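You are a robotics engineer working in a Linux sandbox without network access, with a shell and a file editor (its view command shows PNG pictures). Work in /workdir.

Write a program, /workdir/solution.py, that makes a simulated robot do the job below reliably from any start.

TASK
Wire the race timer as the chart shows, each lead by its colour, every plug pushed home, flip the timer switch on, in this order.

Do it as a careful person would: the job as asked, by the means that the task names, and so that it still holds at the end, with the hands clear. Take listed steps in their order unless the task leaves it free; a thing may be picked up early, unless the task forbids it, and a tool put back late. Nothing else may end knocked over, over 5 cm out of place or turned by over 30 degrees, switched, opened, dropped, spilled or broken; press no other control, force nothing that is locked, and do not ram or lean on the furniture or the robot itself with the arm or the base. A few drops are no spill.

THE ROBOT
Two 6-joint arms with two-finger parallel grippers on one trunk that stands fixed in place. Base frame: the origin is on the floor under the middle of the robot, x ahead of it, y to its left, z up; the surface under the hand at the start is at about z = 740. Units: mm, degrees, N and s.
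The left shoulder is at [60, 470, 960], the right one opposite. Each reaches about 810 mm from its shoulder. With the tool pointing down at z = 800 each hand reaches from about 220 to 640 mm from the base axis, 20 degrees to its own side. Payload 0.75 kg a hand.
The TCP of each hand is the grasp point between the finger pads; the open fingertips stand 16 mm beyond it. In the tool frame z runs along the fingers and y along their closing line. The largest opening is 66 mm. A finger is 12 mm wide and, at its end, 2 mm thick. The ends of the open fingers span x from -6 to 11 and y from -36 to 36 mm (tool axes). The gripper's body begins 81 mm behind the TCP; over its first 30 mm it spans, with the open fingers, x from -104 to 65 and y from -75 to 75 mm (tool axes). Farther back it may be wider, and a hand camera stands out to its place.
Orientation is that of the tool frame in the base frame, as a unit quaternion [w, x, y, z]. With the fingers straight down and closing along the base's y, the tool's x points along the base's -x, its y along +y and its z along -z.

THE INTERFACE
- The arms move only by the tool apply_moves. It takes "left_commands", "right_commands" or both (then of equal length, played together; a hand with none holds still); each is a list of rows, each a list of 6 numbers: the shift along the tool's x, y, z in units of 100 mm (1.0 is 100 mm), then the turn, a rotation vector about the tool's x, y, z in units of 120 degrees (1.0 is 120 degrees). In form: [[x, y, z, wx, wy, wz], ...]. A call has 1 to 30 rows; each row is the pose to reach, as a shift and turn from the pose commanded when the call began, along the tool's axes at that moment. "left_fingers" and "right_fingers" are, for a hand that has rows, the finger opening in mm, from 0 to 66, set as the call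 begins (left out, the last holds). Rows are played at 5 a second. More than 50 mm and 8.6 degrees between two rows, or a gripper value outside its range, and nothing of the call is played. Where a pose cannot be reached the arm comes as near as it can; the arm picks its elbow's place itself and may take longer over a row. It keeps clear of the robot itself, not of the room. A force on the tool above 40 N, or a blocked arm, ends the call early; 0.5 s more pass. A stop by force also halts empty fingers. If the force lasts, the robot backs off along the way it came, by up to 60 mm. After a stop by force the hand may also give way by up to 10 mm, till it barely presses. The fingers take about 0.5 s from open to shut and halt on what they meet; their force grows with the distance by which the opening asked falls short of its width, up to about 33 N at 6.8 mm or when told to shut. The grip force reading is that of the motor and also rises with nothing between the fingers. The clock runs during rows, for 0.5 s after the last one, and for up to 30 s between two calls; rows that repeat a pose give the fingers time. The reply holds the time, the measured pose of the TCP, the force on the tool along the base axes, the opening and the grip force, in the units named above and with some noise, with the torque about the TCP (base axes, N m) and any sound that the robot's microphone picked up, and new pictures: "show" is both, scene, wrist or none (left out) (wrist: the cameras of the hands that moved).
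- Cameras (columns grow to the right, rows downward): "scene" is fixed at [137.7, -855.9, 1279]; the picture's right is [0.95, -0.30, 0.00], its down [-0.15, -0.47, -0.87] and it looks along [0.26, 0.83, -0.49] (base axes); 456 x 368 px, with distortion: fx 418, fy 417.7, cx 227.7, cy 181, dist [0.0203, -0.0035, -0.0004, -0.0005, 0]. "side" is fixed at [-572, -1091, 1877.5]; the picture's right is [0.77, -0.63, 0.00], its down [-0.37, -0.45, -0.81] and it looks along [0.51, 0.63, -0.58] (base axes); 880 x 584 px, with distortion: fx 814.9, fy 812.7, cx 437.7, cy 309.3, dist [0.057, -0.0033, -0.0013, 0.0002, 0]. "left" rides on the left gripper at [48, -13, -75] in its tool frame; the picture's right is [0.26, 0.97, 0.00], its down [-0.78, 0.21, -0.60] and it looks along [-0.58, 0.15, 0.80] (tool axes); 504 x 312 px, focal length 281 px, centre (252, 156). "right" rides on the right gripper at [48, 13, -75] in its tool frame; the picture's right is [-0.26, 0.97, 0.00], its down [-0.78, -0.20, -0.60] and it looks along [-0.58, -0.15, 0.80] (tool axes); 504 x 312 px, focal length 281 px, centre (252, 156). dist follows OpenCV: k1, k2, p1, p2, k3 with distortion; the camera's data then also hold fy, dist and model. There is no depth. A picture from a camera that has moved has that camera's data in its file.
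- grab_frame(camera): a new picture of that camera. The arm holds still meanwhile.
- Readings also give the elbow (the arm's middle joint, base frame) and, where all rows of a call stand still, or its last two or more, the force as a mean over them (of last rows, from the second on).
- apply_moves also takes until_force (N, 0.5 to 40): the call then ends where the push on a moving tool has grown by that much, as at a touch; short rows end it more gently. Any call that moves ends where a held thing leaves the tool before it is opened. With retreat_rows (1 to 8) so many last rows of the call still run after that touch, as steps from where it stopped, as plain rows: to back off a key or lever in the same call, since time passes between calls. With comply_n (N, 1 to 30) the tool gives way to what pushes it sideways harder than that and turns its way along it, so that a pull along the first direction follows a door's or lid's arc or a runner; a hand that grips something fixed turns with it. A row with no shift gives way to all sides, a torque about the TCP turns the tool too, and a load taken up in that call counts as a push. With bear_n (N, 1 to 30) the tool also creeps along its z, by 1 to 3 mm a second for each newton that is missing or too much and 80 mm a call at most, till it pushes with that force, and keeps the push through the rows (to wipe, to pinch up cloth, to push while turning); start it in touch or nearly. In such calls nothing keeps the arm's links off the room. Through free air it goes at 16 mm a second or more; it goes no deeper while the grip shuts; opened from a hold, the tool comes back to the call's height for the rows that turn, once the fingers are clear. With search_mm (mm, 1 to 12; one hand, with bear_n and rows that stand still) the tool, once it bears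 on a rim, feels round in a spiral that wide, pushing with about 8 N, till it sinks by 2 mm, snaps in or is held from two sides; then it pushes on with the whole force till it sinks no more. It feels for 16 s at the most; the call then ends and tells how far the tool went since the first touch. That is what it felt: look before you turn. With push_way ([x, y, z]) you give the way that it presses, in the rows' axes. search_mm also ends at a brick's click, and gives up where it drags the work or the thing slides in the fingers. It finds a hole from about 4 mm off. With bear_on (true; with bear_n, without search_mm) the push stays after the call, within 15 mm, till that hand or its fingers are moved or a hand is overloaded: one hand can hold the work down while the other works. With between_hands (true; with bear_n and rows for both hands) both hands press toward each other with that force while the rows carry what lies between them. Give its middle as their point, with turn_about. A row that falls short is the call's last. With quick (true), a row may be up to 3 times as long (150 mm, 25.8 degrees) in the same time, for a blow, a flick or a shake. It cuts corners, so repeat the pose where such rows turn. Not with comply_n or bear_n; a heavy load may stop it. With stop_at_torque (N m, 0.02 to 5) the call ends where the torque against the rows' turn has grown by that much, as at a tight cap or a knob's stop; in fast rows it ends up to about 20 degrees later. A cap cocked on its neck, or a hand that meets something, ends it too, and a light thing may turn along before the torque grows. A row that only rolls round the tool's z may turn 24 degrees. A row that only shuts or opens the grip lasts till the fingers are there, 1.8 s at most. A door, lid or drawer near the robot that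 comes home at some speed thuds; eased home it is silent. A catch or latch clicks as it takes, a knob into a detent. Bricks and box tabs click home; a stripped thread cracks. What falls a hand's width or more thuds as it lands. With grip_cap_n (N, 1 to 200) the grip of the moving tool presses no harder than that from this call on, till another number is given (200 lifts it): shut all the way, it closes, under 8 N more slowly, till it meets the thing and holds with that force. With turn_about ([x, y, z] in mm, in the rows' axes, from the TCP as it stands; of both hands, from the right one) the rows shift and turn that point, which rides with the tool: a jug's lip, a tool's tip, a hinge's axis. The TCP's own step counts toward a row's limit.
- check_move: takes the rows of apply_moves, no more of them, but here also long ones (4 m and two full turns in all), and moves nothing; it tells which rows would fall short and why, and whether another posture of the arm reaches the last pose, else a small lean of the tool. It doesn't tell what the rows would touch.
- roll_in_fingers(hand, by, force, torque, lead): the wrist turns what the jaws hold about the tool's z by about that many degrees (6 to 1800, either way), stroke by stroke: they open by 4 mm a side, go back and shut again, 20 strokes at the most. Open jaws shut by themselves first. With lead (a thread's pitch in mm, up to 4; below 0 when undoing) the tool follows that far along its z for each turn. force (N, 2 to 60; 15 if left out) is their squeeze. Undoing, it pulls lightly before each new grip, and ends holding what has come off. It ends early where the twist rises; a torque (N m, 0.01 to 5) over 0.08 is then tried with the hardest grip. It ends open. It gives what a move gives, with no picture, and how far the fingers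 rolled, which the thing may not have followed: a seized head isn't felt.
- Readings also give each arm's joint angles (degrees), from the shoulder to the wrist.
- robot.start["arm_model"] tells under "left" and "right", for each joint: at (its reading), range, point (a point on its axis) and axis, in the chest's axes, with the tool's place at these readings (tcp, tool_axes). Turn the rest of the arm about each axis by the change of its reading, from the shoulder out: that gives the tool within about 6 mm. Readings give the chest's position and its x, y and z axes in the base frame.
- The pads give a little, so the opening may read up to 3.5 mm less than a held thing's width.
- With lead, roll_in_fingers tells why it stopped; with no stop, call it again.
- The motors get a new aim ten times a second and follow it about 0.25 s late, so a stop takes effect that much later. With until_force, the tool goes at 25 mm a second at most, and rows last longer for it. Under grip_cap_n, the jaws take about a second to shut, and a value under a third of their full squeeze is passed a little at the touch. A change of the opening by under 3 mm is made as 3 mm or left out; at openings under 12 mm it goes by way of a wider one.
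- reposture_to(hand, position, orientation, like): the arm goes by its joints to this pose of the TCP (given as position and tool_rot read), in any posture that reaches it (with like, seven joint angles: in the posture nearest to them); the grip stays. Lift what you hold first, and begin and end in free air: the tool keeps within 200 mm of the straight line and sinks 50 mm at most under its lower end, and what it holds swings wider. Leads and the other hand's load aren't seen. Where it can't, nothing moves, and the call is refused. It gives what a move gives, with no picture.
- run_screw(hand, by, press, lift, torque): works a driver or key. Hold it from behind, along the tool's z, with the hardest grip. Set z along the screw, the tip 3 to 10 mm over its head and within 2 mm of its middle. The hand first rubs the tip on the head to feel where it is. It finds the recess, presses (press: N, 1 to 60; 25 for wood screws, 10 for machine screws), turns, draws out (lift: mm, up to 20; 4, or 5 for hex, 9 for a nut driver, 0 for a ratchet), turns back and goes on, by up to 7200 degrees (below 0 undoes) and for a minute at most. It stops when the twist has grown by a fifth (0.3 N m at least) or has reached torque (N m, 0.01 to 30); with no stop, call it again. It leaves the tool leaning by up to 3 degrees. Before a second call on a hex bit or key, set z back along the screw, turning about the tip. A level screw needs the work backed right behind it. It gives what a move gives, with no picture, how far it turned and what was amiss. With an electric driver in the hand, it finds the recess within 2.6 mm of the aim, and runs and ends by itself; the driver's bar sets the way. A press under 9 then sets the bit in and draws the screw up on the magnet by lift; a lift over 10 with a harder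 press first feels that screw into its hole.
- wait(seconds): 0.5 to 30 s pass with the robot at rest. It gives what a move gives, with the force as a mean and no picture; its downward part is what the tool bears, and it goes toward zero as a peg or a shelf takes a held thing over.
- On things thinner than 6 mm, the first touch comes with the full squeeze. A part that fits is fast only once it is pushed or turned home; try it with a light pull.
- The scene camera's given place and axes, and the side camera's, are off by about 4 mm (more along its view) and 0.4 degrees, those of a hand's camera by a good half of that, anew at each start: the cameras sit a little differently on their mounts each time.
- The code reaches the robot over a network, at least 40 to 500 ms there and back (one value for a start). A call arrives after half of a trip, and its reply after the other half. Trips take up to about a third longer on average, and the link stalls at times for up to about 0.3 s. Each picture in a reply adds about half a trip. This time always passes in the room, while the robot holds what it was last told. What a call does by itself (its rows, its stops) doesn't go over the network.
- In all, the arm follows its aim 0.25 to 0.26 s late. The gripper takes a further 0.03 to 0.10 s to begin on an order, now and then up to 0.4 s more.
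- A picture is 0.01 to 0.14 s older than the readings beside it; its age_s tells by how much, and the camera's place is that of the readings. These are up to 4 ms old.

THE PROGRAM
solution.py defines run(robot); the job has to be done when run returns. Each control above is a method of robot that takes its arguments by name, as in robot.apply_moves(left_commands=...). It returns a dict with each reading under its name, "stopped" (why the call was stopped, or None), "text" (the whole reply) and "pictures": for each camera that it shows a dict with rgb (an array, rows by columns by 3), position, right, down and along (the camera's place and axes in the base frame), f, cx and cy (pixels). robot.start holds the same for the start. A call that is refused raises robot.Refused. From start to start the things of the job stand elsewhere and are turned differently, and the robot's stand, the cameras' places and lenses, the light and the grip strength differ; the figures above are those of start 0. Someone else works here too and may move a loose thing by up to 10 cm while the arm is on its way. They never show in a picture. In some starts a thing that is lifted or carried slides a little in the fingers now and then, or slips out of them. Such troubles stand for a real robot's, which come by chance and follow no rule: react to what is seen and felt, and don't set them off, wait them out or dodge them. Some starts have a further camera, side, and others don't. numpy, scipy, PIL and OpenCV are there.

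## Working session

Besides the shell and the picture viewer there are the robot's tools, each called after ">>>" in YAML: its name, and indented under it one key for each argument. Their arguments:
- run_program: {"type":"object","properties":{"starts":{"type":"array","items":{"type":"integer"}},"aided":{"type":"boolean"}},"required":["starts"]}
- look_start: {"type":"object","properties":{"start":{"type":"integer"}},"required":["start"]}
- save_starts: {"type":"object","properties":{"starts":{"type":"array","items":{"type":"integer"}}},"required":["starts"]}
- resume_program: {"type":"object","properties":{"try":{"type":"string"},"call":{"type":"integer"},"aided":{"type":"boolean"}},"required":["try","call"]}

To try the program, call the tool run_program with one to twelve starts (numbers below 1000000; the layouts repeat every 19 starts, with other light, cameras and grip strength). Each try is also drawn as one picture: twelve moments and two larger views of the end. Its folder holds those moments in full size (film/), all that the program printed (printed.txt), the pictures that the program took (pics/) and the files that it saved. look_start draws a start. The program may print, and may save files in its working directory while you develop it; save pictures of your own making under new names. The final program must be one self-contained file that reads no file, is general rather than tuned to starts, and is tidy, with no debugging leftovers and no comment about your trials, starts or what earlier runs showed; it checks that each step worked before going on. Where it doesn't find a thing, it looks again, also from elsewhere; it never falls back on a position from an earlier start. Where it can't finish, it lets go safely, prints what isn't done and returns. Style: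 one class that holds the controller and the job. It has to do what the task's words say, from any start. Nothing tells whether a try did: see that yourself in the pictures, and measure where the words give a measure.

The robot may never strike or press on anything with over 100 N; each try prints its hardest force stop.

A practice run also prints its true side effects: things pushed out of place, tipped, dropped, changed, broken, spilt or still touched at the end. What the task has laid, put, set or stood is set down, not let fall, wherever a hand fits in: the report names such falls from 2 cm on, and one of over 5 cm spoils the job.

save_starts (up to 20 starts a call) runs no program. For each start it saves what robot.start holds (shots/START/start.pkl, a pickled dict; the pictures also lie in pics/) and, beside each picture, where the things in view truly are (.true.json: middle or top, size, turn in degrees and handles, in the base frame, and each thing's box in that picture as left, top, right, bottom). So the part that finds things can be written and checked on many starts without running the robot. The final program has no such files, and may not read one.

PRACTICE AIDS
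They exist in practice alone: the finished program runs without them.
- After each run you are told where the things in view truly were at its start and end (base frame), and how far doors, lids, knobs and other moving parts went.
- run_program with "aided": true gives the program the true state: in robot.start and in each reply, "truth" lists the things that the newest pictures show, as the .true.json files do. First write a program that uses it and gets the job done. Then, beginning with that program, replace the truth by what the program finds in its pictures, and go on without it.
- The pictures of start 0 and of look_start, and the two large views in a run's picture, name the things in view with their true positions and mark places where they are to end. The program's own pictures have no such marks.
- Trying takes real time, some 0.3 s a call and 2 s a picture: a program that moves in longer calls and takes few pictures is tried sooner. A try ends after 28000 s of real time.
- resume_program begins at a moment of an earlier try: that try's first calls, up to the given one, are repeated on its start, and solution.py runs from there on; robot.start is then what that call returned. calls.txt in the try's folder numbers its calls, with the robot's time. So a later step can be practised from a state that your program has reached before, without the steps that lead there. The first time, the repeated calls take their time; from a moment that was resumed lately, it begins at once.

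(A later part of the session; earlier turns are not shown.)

```bash
cd /workdir; cat parts/b_see.py
```

```text
# ---------------------------------------------------------------- pictures

def ramp(values, low, high):
    return np.clip((values - low) / (high - low), 0, 1)


def make_view(picture):
    """A picture with its camera's lens and its pose as given, in the base frame."""
    axes = Rotation.from_matrix(np.transpose([picture["right"], picture["down"], picture["along"]]))
    rgb = np.ascontiguousarray(picture["rgb"])
    return {"pose": pose(picture["position"], axes.as_matrix()), "rgb": rgb,
            "f": np.array([picture["f"], picture.get("fy", picture["f"])]),
            "centre": np.array([picture["cx"], picture["cy"]]) - 0.5, "dist": picture.get("dist"),
            "even": cv2.GaussianBlur(16 * np.sqrt(rgb.astype(np.float32) + 4), (0, 0), 0.7),
            "hidden": np.zeros(rgb.shape[:2], bool)}


def project(view, points, camera=None):
    camera = view["pose"] if camera is None else camera
    local = (np.asarray(points, float) - camera[:3, 3]) @ camera[:3, :3]
    flat = local[..., :2] / np.maximum(local[..., 2:], 1.0)
    if view["dist"] is not None:
        k1, k2, p1, p2 = view["dist"][:4]
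        x, y = flat[..., 0], flat[..., 1]
        r = np.minimum(x * x + y * y, 2.0)
        gain = 1 + k1 * r + k2 * r * r
        flat = np.stack([x * gain + 2 * p1 * x * y + p2 * (r + 2 * x * x),
                         y * gain + p1 * (r + 2 * y * y) + 2 * p2 * x * y], -1)
    return flat * view["f"] + view["centre"]


def in_sight(view, pixels, border=3):
    """Which pixels lie in the picture and are not hidden by the robot's own hand."""
    height, width = view["hidden"].shape
    column, row = np.moveaxis(np.round(np.clip(pixels, -1e4, 1e4)).astype(int), -1, 0)
    inside = (column >= border) & (column < width - border) & (row >= border) & (row < height - border)
    return inside & ~view["hidden"][np.clip(row, 0, height - 1), np.clip(column, 0, width - 1)]


def sample(image, pixels):
    """The image's values at any array of (column, row) places."""
    flat = pixels.reshape(-1, 2).astype(np.float32)
    padded = np.vstack([flat, np.zeros((512 - len(flat) % 512, 2), np.float32)]).reshape(-1, 512, 2)
    values = cv2.remap(image, padded, None, cv2.INTER_LINEAR, borderMode=cv2.BORDER_REPLICATE)
    return values.reshape((-1,) + image.shape[2:])[:len(flat)].reshape(pixels.shape[:-1] + image.shape[2:])


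def finger_mask(hand, opening, shape, margin, shift=np.zeros(3)):
    """The pixels that the fingers hide from a camera that sits off its place by shift, in its own axes."""
    mask, shift = np.zeros(shape, np.uint8), shift * (SIDE[hand], 1, 1)
    openings = sorted(FINGER_OUTLINES)
    for finger in (0, 1):
        outlines = np.array([FINGER_OUTLINES[known][finger] for known in openings], float)
        outline = np.apply_along_axis(lambda values: np.interp(opening, openings, values), 0, outlines)
        depth = np.interp(outline[:, 1:], (100, 312), (95, 50))
        outline += ((outline - (252, 156)) * shift[2] - 281 * shift[:2]) / depth
        cv2.fillPoly(mask, [np.round(outline).astype(np.int32)], 1)
    mask = cv2.dilate(mask, cv2.getStructuringElement(cv2.MORPH_ELLIPSE, (2 * margin + 1,) * 2)) > 0
    return mask if hand == "left" else mask[:, ::-1].copy()


def block_edges(low, high, radius, eye, spacing):
    """Points on the edges of a rounded block that the eye sees, their tangents and weights."""
    points, tangents, weights = [], [], []
    for along in range(3):
        first, second = (along + 1) % 3, (along + 2) % 3
        span = high[along] - low[along] - 2.4 * radius
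        count = max(2, int(span / spacing))
        for side_1, side_2 in ((-1, -1), (-1, 1), (1, -1), (1, 1)):
            line = np.zeros((count, 3))
            line[:, along] = low[along] + 1.2 * radius + span * (np.arange(count) + 0.5) / count
            line[:, first] = high[first] - radius if side_1 > 0 else low[first] + radius
            line[:, second] = high[second] - radius if side_2 > 0 else low[second] + radius
            sight = eye - line[0]
            sees_1, sees_2 = side_1 * sight[first] > radius, side_2 * sight[second] > radius
            if not (sees_1 or sees_2):
                continue
            normal = np.zeros(3)
            if sees_1 and sees_2:
                normal[[first, second]] = side_1, side_2
            else:
                sign = side_1 * side_2 * (1 if sees_1 else -1)
                normal[[first, second]] = -sign * sight[second], sign * sight[first]
            points.append(line + radius * normal / np.linalg.norm(normal))
            tangents.append(np.tile(np.eye(3)[along], (count, 1)))
            weights.append(np.full(count, 0.5 if sees_1 and sees_2 else 1.0))
    return np.vstack(points), np.vstack(tangents), np.concatenate(weights)


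def behind_block(points, eye, low, high):
    rays = np.where(np.abs(points - eye) < 1e-9, 1e-9, points - eye)
    one, other = (low - eye) / rays, (high - eye) / rays
    enter, leave = np.minimum(one, other).max(-1), np.maximum(one, other).min(-1)
    return (enter < leave) & (enter < 1) & (leave > 0)


def edge_normals(view, points, tangents, camera=None):
    pixels = project(view, points, camera)
    along = project(view, points + 0.5 * tangents, camera) - pixels
    along /= np.linalg.norm(along, axis=1, keepdims=True) + 1e-9
    return pixels, np.c_[-along[:, 1], along[:, 0]]


def find_edges(view, pixels, normals, reach):
    """The clearest edge within reach across each pixel: where it is, and its contrast."""
    steps = np.arange(-reach - 1, reach + 1.01, 0.5)
    across = pixels[:, None] + normals[:, None] * steps[:, None]
    along = np.c_[normals[:, 1], -normals[:, 0]][:, None]
    profile = sum(sample(view["even"], across + along * side) for side in (-1.5, 0, 1.5)) / 3
    slope, steps = np.linalg.norm(profile[:, 2:] - profile[:, :-2], axis=2), steps[1:-1]
    merit = np.minimum(slope, 25 + 0.2 * slope) * np.exp(-0.5 * (steps / reach) ** 2)
    merit[:, 1:-1] *= (slope[:, 1:-1] >= slope[:, 2:]) & (slope[:, 1:-1] >= slope[:, :-2])
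    merit[:, [0, -1]] = 0
    rows, best = np.arange(len(pixels)), np.clip(merit.argmax(1), 1, len(steps) - 2)
    distance = steps[best] + 0.5 * peak(slope[rows, best - 1], slope[rows, best], slope[rows, best + 1])
    found = pixels + normals * distance[:, None]
    return found, slope[rows, best] * ((merit[rows, best] > 2.5) & in_sight(view, found))


def edge_maps(image, seen, faint, clear, blur):
    """How much each pixel lies on an edge, for normals that are 15 degrees apart from the row's direction on."""
    right, down = cv2.Sobel(image, -1, 1, 0) / 8, cv2.Sobel(image, -1, 0, 1) / 8
    total, excess, mixed = [part.sum(2) / 2 for part in (right ** 2 + down ** 2, right ** 2 - down ** 2, 2 * right * down)]
    maps = []
    for angle in np.arange(12) * np.pi / 6:
        swing = excess * math.cos(angle) + mixed * math.sin(angle)
        edge = ramp(np.sqrt(abs(total + swing)) - 1.5 * np.sqrt(abs(total - swing)), faint, clear) * np.float32(seen)
        maps.append(cv2.GaussianBlur(cv2.dilate(edge, np.ones((3, 3), np.uint8)), (0, 0), blur))
    return np.array(maps)


def peak(before, top, after):
    """Place of the peak of a parabola through three neighbouring values."""
    return 0.5 * np.clip((before - after) / np.minimum(before - 2 * top + after, -1e-9), -1, 1)


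def robust_fit(residuals, weights, scale, values, information):
    """Values that keep weighted residuals small, outliers aside, against a prior centred on zero."""
    for _ in range(4):
        errors = residuals(values)
        jacobian = np.transpose([(residuals(values + change) - errors) / 1e-3
                                 for change in 1e-3 * np.eye(len(values))])
        trust = weights ** 2 / (1 + (errors / scale) ** 2)
        gained = jacobian.T @ (jacobian * trust[:, None])
        values = values - np.linalg.solve(gained + information,
                                          jacobian.T @ (trust * errors) + information @ values)
    return values, gained, residuals(values)


def fit_mount(view):
    """How far a hand's camera sits from its given place, by the open fingertips; the view is in tool axes."""
    corners = np.array([(11.2, 42.2, 0), (TIP_REAR, 35, 15.7), (TIP_REAR, 33, 15.7),
                        (TIP_FRONT, 33, 15.7), (-4.5, 33, 0)])
    lines = [corners[[first, first + 1]] * (1, side, 1) for side in (-1, 1) for first in (0, 2, 3)]
    points = np.vstack([np.linspace(*line, 12)[2:-2] for line in lines])
    tangents = np.repeat([unit(line[1] - line[0]) for line in lines], 8, axis=0)
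    normals = edge_normals(view, points, tangents)[1]
    shifts = np.reshape(np.meshgrid(*[np.arange(-9.0, 9.1)] * 3), (3, -1)).T
    pixels = project(view, points - shifts[:, None])
    grey = cv2.GaussianBlur(view["even"].mean(2), (0, 0), 1.0)
    contrast = np.abs(sample(grey, pixels + 1.5 * normals) - sample(grey, pixels - 1.5 * normals))
    shift = shifts[np.minimum(contrast, 30).mean(1).argmax()]
    for reach in (4, 2, 2):
        found, contrast = find_edges(view, project(view, points - shift), normals, reach)
        shift = robust_fit(lambda values: ((project(view, points - values) - found) * normals).sum(1),
                           np.minimum(1, contrast / 10), 0.3 * reach, shift, np.eye(3) / 9)[0]
    return shift


# ---------------------------------------------------------------- finding the boxes

def box_bounds():
    return [(np.array([0, y - width / 2, BOX_FOOT]), np.array([BOX_DEPTH, y + width / 2, BOX_HEIGHT]))
            for _, y, width in BOXES]


def socket_place(name):
    return np.array([0.0, SOCKETS[name][0], SOCKET_HEIGHT])


def box_edges(camera, spacing):
    eye, bounds, parts = camera[:3, 3], box_bounds(), []
    for index, (low, high) in enumerate(bounds):
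        points, tangents, weights = block_edges(low, high, BOX_RADIUS, eye, spacing)
        seen = (points - eye) @ camera[:3, 2] > 30
        for other in bounds[:index] + bounds[index + 1:]:
            seen &= ~behind_block(points, eye, *other)
        parts.append((points[seen], tangents[seen], (weights * np.where(points[:, 2] < 5, 0.6, 1))[seen]))
    return [np.concatenate(part) for part in zip(*parts)]


def find_hole(view, camera, name, reach):
    """The pixel of an empty socket within reach (mm) of where the camera pose puts it, or None."""
    middle, colour = socket_place(name), SOCKETS[name][1]
    sight = middle - camera[:3, 3]
    distance = np.linalg.norm(sight)
    half_width, half_height = HOLES[colour]
    if sight[0] < 0.3 * distance or distance > 330 or sight @ camera[:3, 2] < 30:
        return None
    zoom = 4
    columns, rows, slack = int((half_width + 2.5) * zoom), int((half_height + 2.5) * zoom), int(reach * zoom)
    y, z = np.meshgrid(np.arange(-columns - slack, columns + slack + 1) / zoom,
                       np.arange(-rows - slack, rows + slack + 1) / zoom)
    face = sample(view["rgb"].astype(np.float32).mean(2),
                  project(view, middle + np.stack([0 * y, y, z], -1), camera))
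    y, z = y[slack:-slack, slack:-slack], z[slack:-slack, slack:-slack]
    outside = (np.maximum(abs(y) - half_width, abs(z) - half_height) if colour == "grey"
               else np.hypot(y, z) - half_width)
    light = (outside > 0) & (outside < 0.8) if name == "battery" else outside > 0
    pattern = cv2.GaussianBlur(light.astype(np.float32), (0, 0), 0.8 * zoom * distance / view["f"][0])
    match = cv2.matchTemplate(face, pattern, cv2.TM_CCOEFF_NORMED)
    _, likeness, _, (column, row) = cv2.minMaxLoc(match)
    if likeness < 0.7 or not (0 < column < 2 * slack and 0 < row < 2 * slack):
        return None
    middle = middle + np.array([0, column + peak(*match[row, column - 1:column + 2]) - slack,
                                row + peak(*match[row - 1:row + 2, column]) - slack]) / zoom
    corners = [(0, a * half_width, b * half_height) for a in (-1, 1) for b in (-1, 1)]
    return project(view, middle, camera) if in_sight(view, project(view, middle + corners, camera)).all() else None


def search_boxes(view, spread, count):
    """The likeliest turns of the camera, of up to spread degrees, that lay the boxes' edges on the picture's."""
    camera = view["pose"]
    maps = edge_maps(cv2.GaussianBlur(view["even"], (0, 0), 1.0), ~view["hidden"], 0, 12, 1.5)
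    maps = np.pad(maps, ((0, 0), (1, 1), (1, 1)))
    points, tangents, _ = box_edges(camera, 10)
    pixels, normals = edge_normals(view, points, tangents)
    near = (np.abs(pixels - view["centre"]) < view["centre"] + 50).all(1)
    slant = np.round(np.arctan2(normals[near, 1], normals[near, 0]) / np.pi * 12).astype(int) % 12
    local = place(inverse(camera), points[near]).astype(np.float32)
    grid = np.arange(-spread, spread + 0.1, 0.7)
    turns = np.reshape(np.meshgrid(grid, grid, np.arange(-4, 5) * spread / 6), (3, -1)).T
    depths, scores = np.array([0.0, -1.5, 1.5]) * spread, []
    for depth in depths:
        turned = (local - np.float32([0, 0, depth])) @ turn(turns).astype(np.float32)
        pixels = np.round(turned[..., :2] / turned[..., 2:] * view["f"] + view["centre"]).astype(int) + 1
        scores.append(maps[slant, np.clip(pixels[..., 1], 0, maps.shape[1] - 1),
                           np.clip(pixels[..., 0], 0, maps.shape[2] - 1)].sum(1))
    depths, scores, steps = depths[np.argmax(scores, 0)], np.max(scores, 0), []
    for _ in range(count):
        best = scores.argmax()
        steps.append(np.r_[camera[:3, 2] * depths[best], camera[:3, :3] @ turns[best]])
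        scores[np.linalg.norm((turns - turns[best])[:, :2], axis=1) < 2.5] = -1
    return steps


def fit_boxes(view, step, covariance, reaches, empty):
    """Correct the camera's pose by the boxes' edges and empty sockets.

    Gives the step from the view's pose, the information gained, how many edge points fit,
    how many were looked for, and the sockets that were found.
    """
    for reach in reaches:
        camera = nudge(view["pose"], step)
        points, tangents, weights = box_edges(camera, 4)
        pixels, normals = edge_normals(view, points, tangents, camera)
        seen = in_sight(view, pixels)
        points, pixels, normals, weights = points[seen], pixels[seen], normals[seen], weights[seen]
        found, contrast = find_edges(view, pixels, normals, reach)
        holes = {name: find_hole(view, camera, name, 0.7 * reach + 0.5) for name in empty}
        holes = {name: pixel for name, pixel in holes.items() if pixel is not None}
        places = np.reshape([socket_place(name) for name in holes], (-1, 3))
        spots = np.reshape(list(holes.values()), (-1, 2))

        def residuals(values):
            moved = nudge(view["pose"], values)
            return np.r_[((project(view, points, moved) - found) * normals).sum(1),
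                         (project(view, places, moved) - spots).ravel()]

        trust = np.r_[0.5 * weights * np.minimum(1, contrast / 10), np.full(spots.size, 4.0)]
        step, gained, errors = robust_fit(residuals, trust, 0.3 * reach, step, np.linalg.inv(covariance))
    fitting = ((np.abs(errors[:len(points)]) < 1.0) & (contrast > 0)).sum()
    return step, gained, fitting, len(points), list(holes)


def colour_maps(rgb):
    """How much each pixel looks like each colour of the job, from 0 to 1."""
    level = np.log(cv2.GaussianBlur(rgb.astype(np.float32), (0, 0), 0.6) + 12)
    lit = level.mean(2) > np.median(level.mean(2))
    plain = lit & (np.ptp(level, axis=2) < 0.35)
    level = level - np.median(level[plain if plain.any() else lit], axis=0)
    red, green, blue = np.moveaxis(level, -1, 0)
    neutral = 1 - ramp(np.ptp(level, axis=2), 0.25, 0.45)
    return {"red": ramp(red - np.maximum(green, blue), 0.35, 0.65),
            "blue": ramp(blue - red, 0.35, 0.7) * ramp(blue - green, 0.1, 0.25),
            "green": ramp(green - np.maximum(red, blue), 0.2, 0.45),
            "yellow": ramp(green - blue, 0.45, 0.8) * ramp(red - green, -0.1, 0.05),
            "black": ramp(-level.max(2), 0.6, 0.9) * neutral,
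            "white": ramp(level.min(2), -0.3, 0.15) * neutral,
            "grey": neutral * (1 - ramp(-level.max(2), 0.8, 1.1))}


def guess_boxes(views, table):
    """The pose of the boxes' frame in the base frame that fits their colours in the views best."""
    spots = {colour: np.array([(x, y + side * width, z) for side in np.linspace(-0.4, 0.4, 5)
                               for x, z in ((0, 15), (0, 45), (12, BOX_HEIGHT), (55, BOX_HEIGHT))])
             for colour, y, width in BOXES}
    worth = {"yellow": 1.5, "black": 0.5, "white": 0.7, "grey": 0.3, "green": 2.0}
    maps = [colour_maps(view["rgb"]) for view in views]
    best = np.array([520.0, 0.0, 0.0])
    for spans, counts, blur in (((240, 320, 24), (25, 33, 9), 3.0), ((20, 20, 4), (11, 11, 9), 1.5)):
        guesses = best + np.reshape(np.meshgrid(*map(np.linspace, np.negative(spans), spans, counts)), (3, -1)).T
        axes = turn(guesses[:, 2:] * (0, 0, 1))
        origins = np.c_[guesses[:, :2], np.full(len(guesses), table)]
        scores = np.zeros(len(guesses))
        for colour, points in spots.items():
            points = np.einsum("nij,pj->npi", axes, points) + origins[:, None]
            for view, likeness in zip(views, maps):
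                pixels = project(view, points)
                values = sample(cv2.GaussianBlur(likeness[colour], (0, 0), blur), pixels)
                scores += view.get("worth", 1.0) * worth[colour] * (values * in_sight(view, pixels)).mean(1)
        best = guesses[scores.argmax()]
    return heading_pose((best[0], best[1], table), best[2]), scores.max()
```

```bash
cd /workdir; cat parts/c_plug.py
```

```text
# ---------------------------------------------------------------- finding the plugs

# A plug's frame lies in the middle of its body, x toward its tip and z up.
BODY_LENGTH, BODY_HEIGHT, BODY_RADIUS, SLEEVE_LENGTH = 26.0, 13.0, 2.0, 10.0
# Width of the body and length of the pin of each lead's plugs.
PLUGS = {"yellow": (13.0, 14.0), "red": (13.0, 14.0), "blue": (13.0, 14.0),
         "black": (13.0, 10.0), "grey": (18.0, 9.0)}
# How far apart a lead's plugs are when its cord is drawn straight.
LENGTHS = {"yellow": 410.0, "red": 440.0, "blue": 440.0, "black": 285.0, "grey": 285.0}
# How far a loose plug may be from where it is spotted.
LYING_SPREADS = np.array([3.0, 3.0, 1.5, 4.0, 4.0, 8.0])
# The part of the table where leads are looked for.
MAP_LOW, MAP_HIGH = np.array([-280, -596]), np.array([100, 596])


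def body_half(colour):
    return np.array([BODY_LENGTH, PLUGS[colour][0], BODY_HEIGHT]) / 2


def tip_of(colour):
    return np.array([BODY_LENGTH / 2 + PLUGS[colour][1], 0, 0])


def lying(plug):
    """A plug's pose without its pitch and roll."""
    return heading_pose(plug[:3, 3], heading_of(plug))


def hold_pose(tilt, lean=0):
    """The tool in the frame of a plug that it holds, the fingertips level with the plug's underside."""
    tool = tool_pose((0, 0, 0), 0, tilt)
    corner = (0.15 * tilt - 6.7, 0, -BODY_HEIGHT / 2) - place(tool, (TIP_REAR, 0, TIP_DEPTH))
    return heading_pose((0, 0, 10 * abs(math.sin(math.radians(lean)))), 0, 0, lean) @ shifted(tool, *corner)


def plug_at(colour, tip):
    """The pose of a plug that points into the boxes, by the place of its tip."""
    return pose(tip - tip_of(colour))


def dragged(trailing, path, length):
    """Where the far plug of a lead comes to lie while the near one goes along a path."""
    for start, end in zip(path, path[1:]):
        for point in np.linspace(start, end, 12):
            if np.linalg.norm(trailing - point) > length:
                trailing = point + length * unit(trailing - point)
    return trailing


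def plug_edges(colour, eye):
    """Points on the edges of a plug's body and sleeve that an eye in its frame sees."""
    half = body_half(colour)
    points, tangents, weights = block_edges(-half, half, BODY_RADIUS, eye, 1.0)
    weights = np.where(weights < 1, 0.3, 1.0)
    side = np.array([0, eye[2], -eye[1]]) / np.hypot(eye[1], eye[2])
    back = np.tile(np.linspace(1.5, SLEEVE_LENGTH - 1, 6), 2)[:, None]
    sleeve = (-half[0] - back) * (1, 0, 0) + side * (3.7 - 0.12 * back) * np.repeat([[1], [-1]], 6, 0)
    seen = ~behind_block(sleeve, eye, -half, half)
    sleeve_reach = np.array([[-half[0] - SLEEVE_LENGTH - 15, -3.9, -3.9], [-half[0] - 0.2, 3.9, 3.9]])
    clear = ~behind_block(points, eye, *sleeve_reach)
    return (np.vstack([points[clear], sleeve[seen]]),
            np.vstack([tangents[clear], np.tile((1.0, 0, 0), (seen.sum(), 1))]),
            np.r_[weights[clear], np.full(seen.sum(), 0.4)])


def fit_plug(view, colour, expected, covariance, start, reaches):
    """A plug's pose by its edges, as a step in the expected pose's own axes.

    Gives the step, the information gained, and the shares of its outline that fit and that are in sight.
    """
    step = np.array(start, float)
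    for reach in reaches:
        plug = expected @ nudge(np.eye(4), step)
        points, tangents, weights = plug_edges(colour, place(inverse(plug), view["pose"][:3, 3]))
        pixels, normals = edge_normals(view, points, tangents, inverse(plug) @ view["pose"])
        seen = in_sight(view, pixels)
        shown = seen[weights == 1].mean()
        points, pixels, normals, weights = points[seen], pixels[seen], normals[seen], weights[seen]
        found, contrast = find_edges(view, pixels, normals, reach)

        def residuals(values):
            moved = place(expected @ nudge(np.eye(4), values), points)
            return ((project(view, moved) - found) * normals).sum(1)

        step, gained, errors = robust_fit(residuals, weights * np.minimum(1, contrast / 8), 0.3 * reach,
                                          step, np.linalg.inv(covariance))
    outline = weights == 1
    fitting = ((np.abs(errors) < 1.0) & (contrast > 0))[outline].sum() / max(1, outline.sum())
    return step, gained, fitting, shown


def table_map(view, blocks):
    """The table in a view, in cells of 1 mm; blocks hide what is behind them.

    Gives the place of the first cell, which cells are seen, how much each looks like each lead,
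    and the edges at the height of a plug's middle and top. Gives None if no table is seen.
    """
    cells = np.stack(np.meshgrid(*map(np.arange, MAP_LOW, MAP_HIGH, (4, 4)), [0.0], indexing="ij"), -1)[:, :, 0]
    cells, eye = cells + (1.5, 1.5, BODY_HEIGHT / 2), view["pose"][:3, 3]
    seen = in_sight(view, project(view, cells)) & ((cells - eye) @ view["pose"][:3, 2] > 20)
    seen &= np.linalg.norm(cells - eye, axis=2) < min(2 * eye[2], 450)
    for low, high in blocks:
        seen[seen] = ~behind_block(cells[seen], eye, low - 3, high + 3)
    if seen.sum() < 50:
        return None
    window = ndimage.find_objects(np.uint8(seen))[0]
    cells, seen = cells[window], seen[window]

    def grow(image, how=cv2.INTER_LINEAR):
        return cv2.resize(np.float32(image), None, fx=4, fy=4, interpolation=how)

    picture = cv2.GaussianBlur(np.log(view["rgb"] + np.float32(12)), (0, 0), 130 / eye[2])
    levels = [cv2.remap(picture, grow(project(view, cells + (0, 0, rise))), None, cv2.INTER_LINEAR)
              for rise in (0, BODY_HEIGHT / 2 - 0.6)]
    small, bare = cv2.resize(levels[0], None, fx=0.25, fy=0.25, interpolation=cv2.INTER_AREA), seen
    for spread in (10, 6, 4, 3):
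        weight = np.float32(bare + 1e-4 * seen)
        table = cv2.GaussianBlur(small * weight[..., None], (0, 0), spread)
        table /= cv2.GaussianBlur(weight, (0, 0), spread)[..., None] + 1e-9
        bare = seen & ((small - table).min(2) > -0.06)
    red, green, blue = cv2.split(levels[0] - grow(table))
    dark = -(red + green + blue) / 3
    neutral = ramp(np.maximum(abs(blue - red), abs(red - green)), 0.3, 0.2)
    likeness = {"red": ramp(red - np.maximum(green, blue), 0.2, 0.5),
                "blue": ramp(blue - red, 0.3, 0.55),
                "yellow": ramp(green - blue, 0.25, 0.55) * ramp(red - green, -0.15, -0.05),
                "black": ramp(dark, 0.45, 0.8) * neutral,
                "grey": ramp(dark + 3 * (blue - red), 0.1, 0.3) * ramp(dark, 1.1, 0.85) * neutral}
    vivid = np.max([likeness["red"], likeness["blue"], likeness["yellow"], ramp(dark, 0.9, 1.1)], 0)
    rimmed = cv2.morphologyEx(likeness["black"], cv2.MORPH_CLOSE, cv2.getStructuringElement(cv2.MORPH_ELLIPSE, (13, 13)))
    likeness["black"] = rimmed * ramp(dark, 0.05, 0.2)
    likeness["grey"] *= 1 - cv2.dilate(vivid, np.ones((5, 5), np.uint8))
    seen = grow(seen, cv2.INTER_NEAREST)
    return {"corner": cells[0, 0, :2] - 1.5, "seen": seen,
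            "likeness": {colour: values * seen for colour, values in likeness.items()},
            "edges": np.vstack([edge_maps(level - cv2.GaussianBlur(level, (0, 0), 4), seen, 0.008, 0.04, 0.8)
                                for level in levels])}


def plug_pattern(colour):
    """Marks of a plug seen from above, as rows of x, y, weight, and the map that shows the mark.

    Maps 0 and 12 show edges along the plug at the height of its middle and top, 18 those across it, 24 its colour.
    """
    length, width = body_half(colour)[:2] - 0.6
    groups = ((0.30, 12, np.linspace(-10, 10, 6), (-width, width)),
              (0.20, 18, (-length, length), np.linspace(2.5 - width, width - 2.5, 4)),
              (0.12, 0, (-16, -19, -22), (-3.2, 3.2)), (0.12, 0, (-26, -29, -32, -35), (-2.2, 2.2)),
              (0.13, 24, (-9, -3, 3, 9), (2 - width, width - 2)), (0.13, 24, (-17, -21, -25, -29, -33), (0,)),
              (-0.12, 24, (30, 34, 38), (0,)), (-0.12, 24, (-30, -24, 19), (-11, 11)))
    return np.array([(x, y, weight / len(xs) / len(ys), kind) for weight, kind, xs, ys in groups for x in xs for y in ys])


def spot_plugs(table, colour, count):
    """The poses on the table's map that look most like a plug, each with its score."""
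    likeness = table["likeness"][colour]
    cells = 2 * np.argwhere(cv2.blur(likeness, (13, 13))[::2, ::2] > 0.45)
    maps = np.pad(np.vstack([table["edges"], likeness[None]]), ((0, 0), (40, 40), (40, 40)))
    pattern, headings, scores = plug_pattern(colour), np.arange(0, 360, 7.5), []
    for heading in headings:
        rows, columns = 40 + np.round(about(2, heading)[:2, :2] @ pattern[:, :2].T).astype(int)
        kinds = pattern[:, 3].astype(int)
        kinds = np.where(kinds < 24, kinds // 12 * 12 + (kinds - round(heading / 15)) % 12, 24)
        scores.append(maps[kinds, cells[:, :1] + rows, cells[:, 1:] + columns] @ pattern[:, 2])
    headings, scores, spots = headings[np.argmax(scores, 0)], np.max(scores, 0, initial=0), []
    while len(spots) < count and scores.max(initial=0) > 0.6:
        best = scores.argmax()
        spots.append((heading_pose(np.r_[table["corner"] + cells[best], BODY_HEIGHT / 2], headings[best]), scores[best]))
        scores[np.linalg.norm(cells - cells[best], axis=1) < 20] = 0
    return spots


def find_plugs(view, table):
    """The loose plugs in a view, the clearest first, each with its colour, pose and the crowding round it."""
    found, kept = [], []
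    for colour in PLUGS:
        for plug, score in spot_plugs(table, colour, 4):
            step, _, fitting, _ = fit_plug(view, colour, plug, np.diag(LYING_SPREADS ** 2), np.zeros(6), (4, 3, 2, 2))
            plug = plug @ nudge(np.eye(4), step)
            found.append({"colour": colour, "pose": plug,
                          "quality": (2 * score + fitting) / 3 - 0.15 * (not wholly_seen(table, plug))})
    for plug in sorted(found, key=lambda plug: -plug["quality"]):
        if plug["quality"] > 0.6 and not any(same_plug(plug, other) for other in kept):
            unclear = (plug["colour"], "grey", "black" if plug["colour"] == "grey" else None)
            others = np.max([values for colour, values in table["likeness"].items() if colour not in unclear], 0)
            reach = PLUGS[plug["colour"]][0] / 2 + 8
            plug["crowding"] = on_map(table, others, plug["pose"], np.arange(-14, 9), np.arange(-reach, reach)).sum() / 40
            kept.append(plug)
    return kept


def on_map(table, image, plug, xs, ys):
    """A map's values on a grid that is given in a plug's frame; zero off the map."""
    grid = place(plug, np.reshape(np.meshgrid(xs, ys, [0]), (3, -1)).T)[:, :2] - table["corner"]
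    return ndimage.map_coordinates(image, grid.T, order=0)


def wholly_seen(table, plug):
    return on_map(table, table["seen"], plug, (-28, 0, 22), (-6, 6)).all()


def same_plug(one, other):
    gap = np.linalg.norm((one["pose"] - other["pose"])[:2, 3])
    return gap < (32 if one["colour"] == other["colour"] else 13)
```

```bash
cd /workdir; cat parts/d_ctl.py
```

```text
# ---------------------------------------------------------------- the controller and the job

# What is unknown about an arm, with its spread: joint offsets, sag under load, play,
# a fixed offset at the tool, and a remainder that holds only near the present posture.
ARM_SPREADS = np.r_[[1.0, 1.0, 1.0, 2.5, 2.5, 3.0], [0.0, 0.1, 0.25, 1.0, 1.0, 0.0],
                    [0.0, 0.2, 0.2, 0.4, 0.4, 0.0], [2.0, 2.0, 2.0, 0.5, 0.5, 0.5],
                    [1.5, 1.5, 1.5, 0.3, 0.3, 0.3]]
BASE_SPREADS = np.array([25.0, 25.0, 3.0, 3.0])
ARM_SLOTS = {"left": slice(4, 34), "right": slice(34, 64)}
# The shares of a run-up's length that are still to go, row by row.
RUN_UP = (1, 1, 0.8, 0.6, 0.45, 0.3, 0.2, 0.1, 0.04, 0, 0)
# How far each joint moves in a run-up at the least, so that its friction is overcome.
LEAST_RUN = np.array([1.6, 1.5, 2.0, 1.5, 1.5, 0.0])
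# How far the tool comes to rest below its aim, roughly.
SAG = 4.0
UP, INWARD = np.array([0.0, 0.0, 1.0]), np.array([1.0, 0.0, 0.0])
# From where the left hand looks at the boxes, as x, y, z, heading and tilt; the right does so in mirror image.
BEARING_STATIONS = ((-130, 40, 150, -10, 20), (-110, 100, 130, -50, 20), (-110, 230, 130, 0, 30),
                    (-130, 180, 140, 35, 20), (-170, 80, 140, -10, 20), (-150, 10, 120, -15, 25),
                    (-160, 150, 150, -30, 15), (-140, 250, 130, -20, 25))
# From where it looks down at the table, as y.
TABLE_STATIONS = (470, 350, 230, 110, 0)
# The tilts of the fingers on a plug, and the height of a plug's middle while it is carried.
TILTS = (8, 14, 20, 28, 36)
CARRY_HEIGHT = 45.0
# The line along which leads are drawn, clear of the loops of those that are plugged in.
LANE = -200.0
SURE = 0.8


class RaceTimerJob:
    """Keeps track of where the hands truly are, moves them, and does the job."""

    def __init__(self, robot):
        self.robot = robot
        self.reply = robot.start
        self.shoulders = {hand: np.add(robot.start["arm_model"][hand]["point"][1], self.reply["chest position"])
                          for hand in HANDS}
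        self.base = np.eye(4)
        self.errors = np.zeros(64)
        self.covariance = np.diag(np.r_[BASE_SPREADS, ARM_SPREADS, ARM_SPREADS] ** 2) + 1e-8 * np.eye(64)
        self.given_mounts = {hand: inverse(self.reading(hand)) @ make_view(self.reply["pictures"][hand])["pose"]
                             for hand in HANDS}
        self.mounts = dict(self.given_mounts)
        self.aims = {hand: self.reading(hand) for hand in HANDS}
        self.runs = {}
        self.hand = "left"
        self.filled = set()
        self.loose = []
        self.cords = {colour: np.zeros(MAP_HIGH - MAP_LOW, np.float32) for colour in PLUGS}
        self.whereabouts = {colour: np.zeros(2) for colour in PLUGS}
        self.trailing = {}
        self.failures = []
        self.lead = None
        self.held = None
        self.grip = np.eye(4)

    # ------------------------------------------------------------ where the hands are

    def reading(self, hand):
        w, x, y, z = self.reply[hand + "_tool_rot"]
        return pose(self.reply[hand + "_position"], Rotation.from_quat([x, y, z, w]).as_matrix())

    def angles(self, hand, reading=None):
        return backward(self.shoulders[hand], self.reading(hand) if reading is None else reading)

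    def opening(self, hand):
        return self.reply[hand + "_gripper_width"]

    def base_pose(self):
        return heading_pose(self.errors[:3], self.errors[3]) @ self.base

    def true_tool(self, hand, reading):
        """Where the tool truly is for a reading, and how that depends on the estimated errors."""
        offsets, sag, play, at_tool, remainder = self.errors[ARM_SLOTS[hand]].reshape(5, 6)
        angles = self.angles(hand, reading)
        loads = joint_loads(*forward(self.shoulders[hand], angles))
        leaning = np.tanh(loads / 0.03)
        bent, points, axes = forward(self.shoulders[hand], angles + offsets + sag * loads + play * leaning)
        base = self.base_pose()
        tool = nudge(base @ bent @ nudge(np.eye(4), at_tool), remainder)
        joints = lever(axes @ base[:3, :3].T, tool[:3, 3] - place(base, points))
        jacobian = np.zeros((6, 64))
        jacobian[:3, :3] = np.eye(3)
        jacobian[:, 3:4] = lever([UP], [tool[:3, 3] - self.errors[:3]])
        jacobian[:, ARM_SLOTS[hand]] = np.hstack([joints, joints * loads, joints * leaning,
                                                  np.kron(np.eye(2), tool[:3, :3]), np.eye(6)])
        return tool, jacobian

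    def tool(self, hand):
        return self.true_tool(hand, self.reading(hand))[0]

    def rough_angles(self, hand, target):
        """About the joint readings at which the tool truly is at target."""
        offsets, sag, play = self.errors[ARM_SLOTS[hand]].reshape(5, 6)[:3]
        angles = self.angles(hand, inverse(self.base_pose()) @ target)
        loads = joint_loads(*forward(self.shoulders[hand], angles))
        return angles - offsets - sag * loads - play * np.tanh(loads / 0.03)

    def solve(self, hand, target):
        """The reading at which the tool truly is at target."""
        goal = target
        for _ in range(3):
            reading = forward(self.shoulders[hand], self.rough_angles(hand, goal))[0]
            miss = offset(self.true_tool(hand, reading)[0], target)
            goal = nudge(goal, miss)
        return reading

    def learn(self, jacobian, step, information):
        """Take in a measured step from the expected pose, with the information it carries."""
        spread = self.covariance @ jacobian.T
        gain = spread @ np.linalg.solve(information @ jacobian @ spread + np.eye(len(step)), information)
        self.errors = self.errors + gain @ step
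        self.covariance = self.covariance - gain @ spread.T
        self.covariance = (self.covariance + self.covariance.T) / 2

    def take(self, hand, reply):
        """Make a reply the present state; what was learnt of a posture fades as the arm leaves it."""
        before = self.angles(hand)
        self.reply = reply
        kept = np.exp(-(0.3 + np.linalg.norm(self.angles(hand) - before)) / 150.0)
        slots = np.arange(ARM_SLOTS[hand].stop - 6, ARM_SLOTS[hand].stop)
        self.errors[slots] *= kept
        self.covariance[slots] *= kept
        self.covariance[:, slots] *= kept
        self.covariance[slots, slots] += (1 - kept ** 2) * ARM_SPREADS[-6:] ** 2

    # ------------------------------------------------------------ looking

    def view(self, hand, margin=10):
        """A picture from a hand at rest, posed where that hand is believed to be."""
        view = make_view(self.robot.grab_frame(camera=hand)["pictures"][hand])
        view["hand"], view["reading"] = hand, view["pose"] @ inverse(self.given_mounts[hand])
        shift = (inverse(self.given_mounts[hand]) @ self.mounts[hand])[:3, 3]
        view["hidden"] = finger_mask(hand, self.opening(hand), view["hidden"].shape, margin, shift)
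        self.pose_view(view)
        return view

    def pose_view(self, view):
        """Set a view's pose by the present estimate; gives its dependence on the errors."""
        tool, jacobian = self.true_tool(view["hand"], view["reading"])
        view["tool"], view["pose"] = tool, tool @ self.mounts[view["hand"]]
        jacobian[:3] += np.radians(np.cross(jacobian[3:].T, view["pose"][:3, 3] - tool[:3, 3]).T)
        return jacobian

    def take_bearings(self, view, guesses=None, least_holes=0):
        """Correct the estimate by the boxes in a view. Gives the sockets seen, or None if nothing fits."""
        jacobian = self.pose_view(view)
        noise = np.diag([0.15, 0.15, 0.15, 0.05, 0.05, 0.05]) ** 2
        covariance = jacobian @ self.covariance @ jacobian.T + noise
        reaches = (7, 5, 3, 2, 2) if guesses else (5, 3, 2, 2)
        empty = [name for name in SOCKETS if name not in self.filled]
        fits = [fit_boxes(view, guess, covariance, reaches, empty) for guess in guesses or [np.zeros(6)]]
        step, gained, fitting, sought, holes = max(fits, key=lambda fit: fit[2] + 30 * len(fit[4]))
        view["fit"] = (step, fitting, sought, holes)
        if len(holes) < least_holes or (fitting < max(25, 0.5 * sought) and not holes):
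            return None
        gained = gained + 1e-6 * np.eye(6)
        measured = step + np.linalg.solve(gained, np.linalg.solve(covariance, step))
        self.learn(jacobian, measured, np.linalg.inv(np.linalg.inv(gained) + noise))
        self.pose_view(view)
        return holes

    # ------------------------------------------------------------ moving

    def play(self, hand, aims, fingers=None):
        """Play aims (commanded poses in the base frame) as rows. Gives whether all were played."""
        rows = [self.aims[hand]]
        for aim in aims:
            step = offset(rows[-1], aim)
            count = 1 + int(max(np.linalg.norm(step[:3]) / 45.0, np.linalg.norm(step[3:]) / 8.0))
            rows += [nudge(rows[-1], step * (index + 1) / count) for index in range(count)]
        for first in range(1, len(rows), 30):
            steps = [offset(np.eye(4), inverse(self.aims[hand]) @ row) for row in rows[first:first + 30]]
            order = {hand + "_commands": (np.array(steps) / (100, 100, 100, 120, 120, 120)).tolist()}
            if fingers is not None:
                order[hand + "_fingers"] = float(fingers)
            self.take(hand, self.robot.apply_moves(**order))
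            self.aims[hand] = self.reading(hand) if self.reply["stopped"] else rows[first:first + 30][-1]
            if self.reply["stopped"]:
                return False
        return True

    def line(self, hand, start, end, pace):
        """Aims that take the tool along a straight line while the wrist's joints turn evenly."""
        first, last = self.angles(hand, start), self.angles(hand, end)
        count = 1 + int(max(np.linalg.norm(end[:3, 3] - start[:3, 3]) / pace, np.abs(last - first).max() / 7.0))
        aims = []
        for share in np.arange(1, count) / count:
            axes = forward(self.shoulders[hand], first + share * (last - first))[0][:3, :3]
            angles = self.angles(hand, pose(start[:3, 3] + share * (end[:3, 3] - start[:3, 3]), axes))
            angles[1:3] = np.clip(angles[1:3], JOINT_RANGES[1:3, 0] + 2, JOINT_RANGES[1:3, 1] - 2)
            aims.append(forward(self.shoulders[hand], angles)[0])
        return aims + [end]

    def glide(self, hand, aim, pace, fingers=None):
        return self.play(hand, self.line(hand, self.aims[hand], aim, pace) + [aim], fingers)

    def plugged_blocks(self):
        return [socket_place(name) + np.array([(-38, -9, -8), (0, 9, 8)]) for name in self.filled]

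    def clearance(self, tool, opening):
        points = place(tool, hand_points(opening))
        return min(distance_to(np.array(list(OBSTACLES) + self.plugged_blocks()), points),
                   distance_to(BASE_PLATE, place(inverse(self.base_pose()), points)))

    def travel(self, hand, stops, height, pace=35.0, fingers=None):
        """Take the tool through true poses, between them at no less than a height and clear of the boxes."""
        opening = max(self.opening(hand), fingers or 0)
        stops = [self.tool(hand)] + list(stops)
        room = min(12.0, min(self.clearance(stop, opening) for stop in stops) - 3.0)
        for level in height + np.arange(0, 200, 20):
            raised = [shifted(stop, z=max(0, level - stop[2, 3])) for stop in stops]
            aims = [self.aims[hand]]
            for stop in raised[bool(stops[0][2, 3] > level - 8):] + stops[-1:] * bool(stops[-1][2, 3] < level):
                aims += self.line(hand, aims[-1], shifted(self.solve(hand, stop), z=SAG), pace)
            if all(self.clearance(self.true_tool(hand, aim)[0], opening) > room for aim in aims[2:]):
                break
        if not self.play(hand, aims[1:] + aims[-1:], fingers):
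            raise RuntimeError("the %s arm was stopped on its way" % hand)

    def run_up(self, hand, target, way, length, fingers=None, free=True):
        """Come to a true pose along a way on which the joints' friction lags alike each time.

        A run-up through free air measures that lag; the next ones along the same way allow for it.
        """
        shoulder, back = self.shoulders[hand], -length * (self.base_pose()[:3, :3].T @ way)
        signs, lag = self.runs.get((hand, tuple(way)), (None, np.zeros(6)))
        goal = self.angles(hand, self.solve(hand, target)) + lag
        aim = forward(shoulder, goal)[0]
        path = np.array([self.angles(hand, shifted(aim, *(back * share))) for share in RUN_UP])
        if free:
            signs = np.where(path[0] - goal < -0.05, -1, 1)
        path += np.outer(ramp(np.array(RUN_UP), 0.3, 1), signs * np.maximum(0, LEAST_RUN - signs * (path[0] - goal)))
        aims = [forward(shoulder, angles)[0] for angles in path]
        if not self.play(hand, self.line(hand, self.aims[hand], aims[0], 15.0) + aims, fingers):
            raise RuntimeError("the %s arm was stopped near its goal" % hand)
        if free:
            self.runs[hand, tuple(way)] = signs, np.clip(goal - self.angles(hand), -3, 3)

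    def holding_aim(self, hand, way):
        """The aim that keeps the tool where it is, with the lag of a run-up."""
        return forward(self.shoulders[hand], self.angles(hand) + self.runs[hand, tuple(way)][1])[0]

    def loaded(self, hand, aim, point, force):
        """The aim at which the soft joints leave the tool where it is while a point of it pushes with a force."""
        angles = self.angles(hand, aim)
        tool, points, axes = forward(self.shoulders[hand], angles)
        torques = np.cross(axes, place(tool, point) - points) @ (self.base_pose()[:3, :3].T @ force) / 1000.0
        return forward(self.shoulders[hand], angles + torques / JOINT_STIFFNESS)[0]

    def rest_pose(self, hand):
        return self.base_pose() @ tool_pose((290, 400 * SIDE[hand], TABLE_HEIGHT + 230), 0, 10)

    def park(self, hand):
        if np.linalg.norm(offset(self.tool(hand), self.rest_pose(hand))[:3]) > 40:
            self.travel(hand, [self.rest_pose(hand)], 130)

    def use(self, hand):
        """Let a hand have the table to itself."""
        if hand != self.hand:
            self.park(self.hand)
        self.hand = hand

    def calibrate(self):
        """Find the boxes, the cameras' true mounts, and how far each arm is from its readings."""
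        views = {name: make_view(picture) for name, picture in self.reply["pictures"].items()}
        for hand in HANDS:
            views[hand].update(hidden=finger_mask(hand, 66, views[hand]["hidden"].shape, 8), worth=0.4)
        self.base = inverse(guess_boxes(list(views.values()), TABLE_HEIGHT)[0])
        for hand in HANDS:
            self.park(hand)
            tips = self.view(hand)
            tips.update(pose=self.given_mounts[hand], hidden=tips["hidden"] & False,
                        even=np.maximum(tips["even"], views[hand]["even"]))
            self.mounts[hand] = shifted(self.given_mounts[hand], *fit_mount(tips))
        for hand in HANDS:
            self.use(hand)
            fitted = 0
            for x, y, z, heading, tilt in BEARING_STATIONS:
                self.travel(hand, [tool_pose((x, SIDE[hand] * y, z), SIDE[hand] * heading, tilt)], 120)
                view = self.view(hand)
                guesses = search_boxes(view, 5, 2) if fitted else search_boxes(view, 14, 5)
                fitted += self.take_bearings(view, guesses, 1 if fitted else 2) is not None
                if fitted == 4:
                    break
            if fitted < 2:
                raise RuntimeError("the %s hand's camera did not find the boxes" % hand)
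            self.survey(hand)
```

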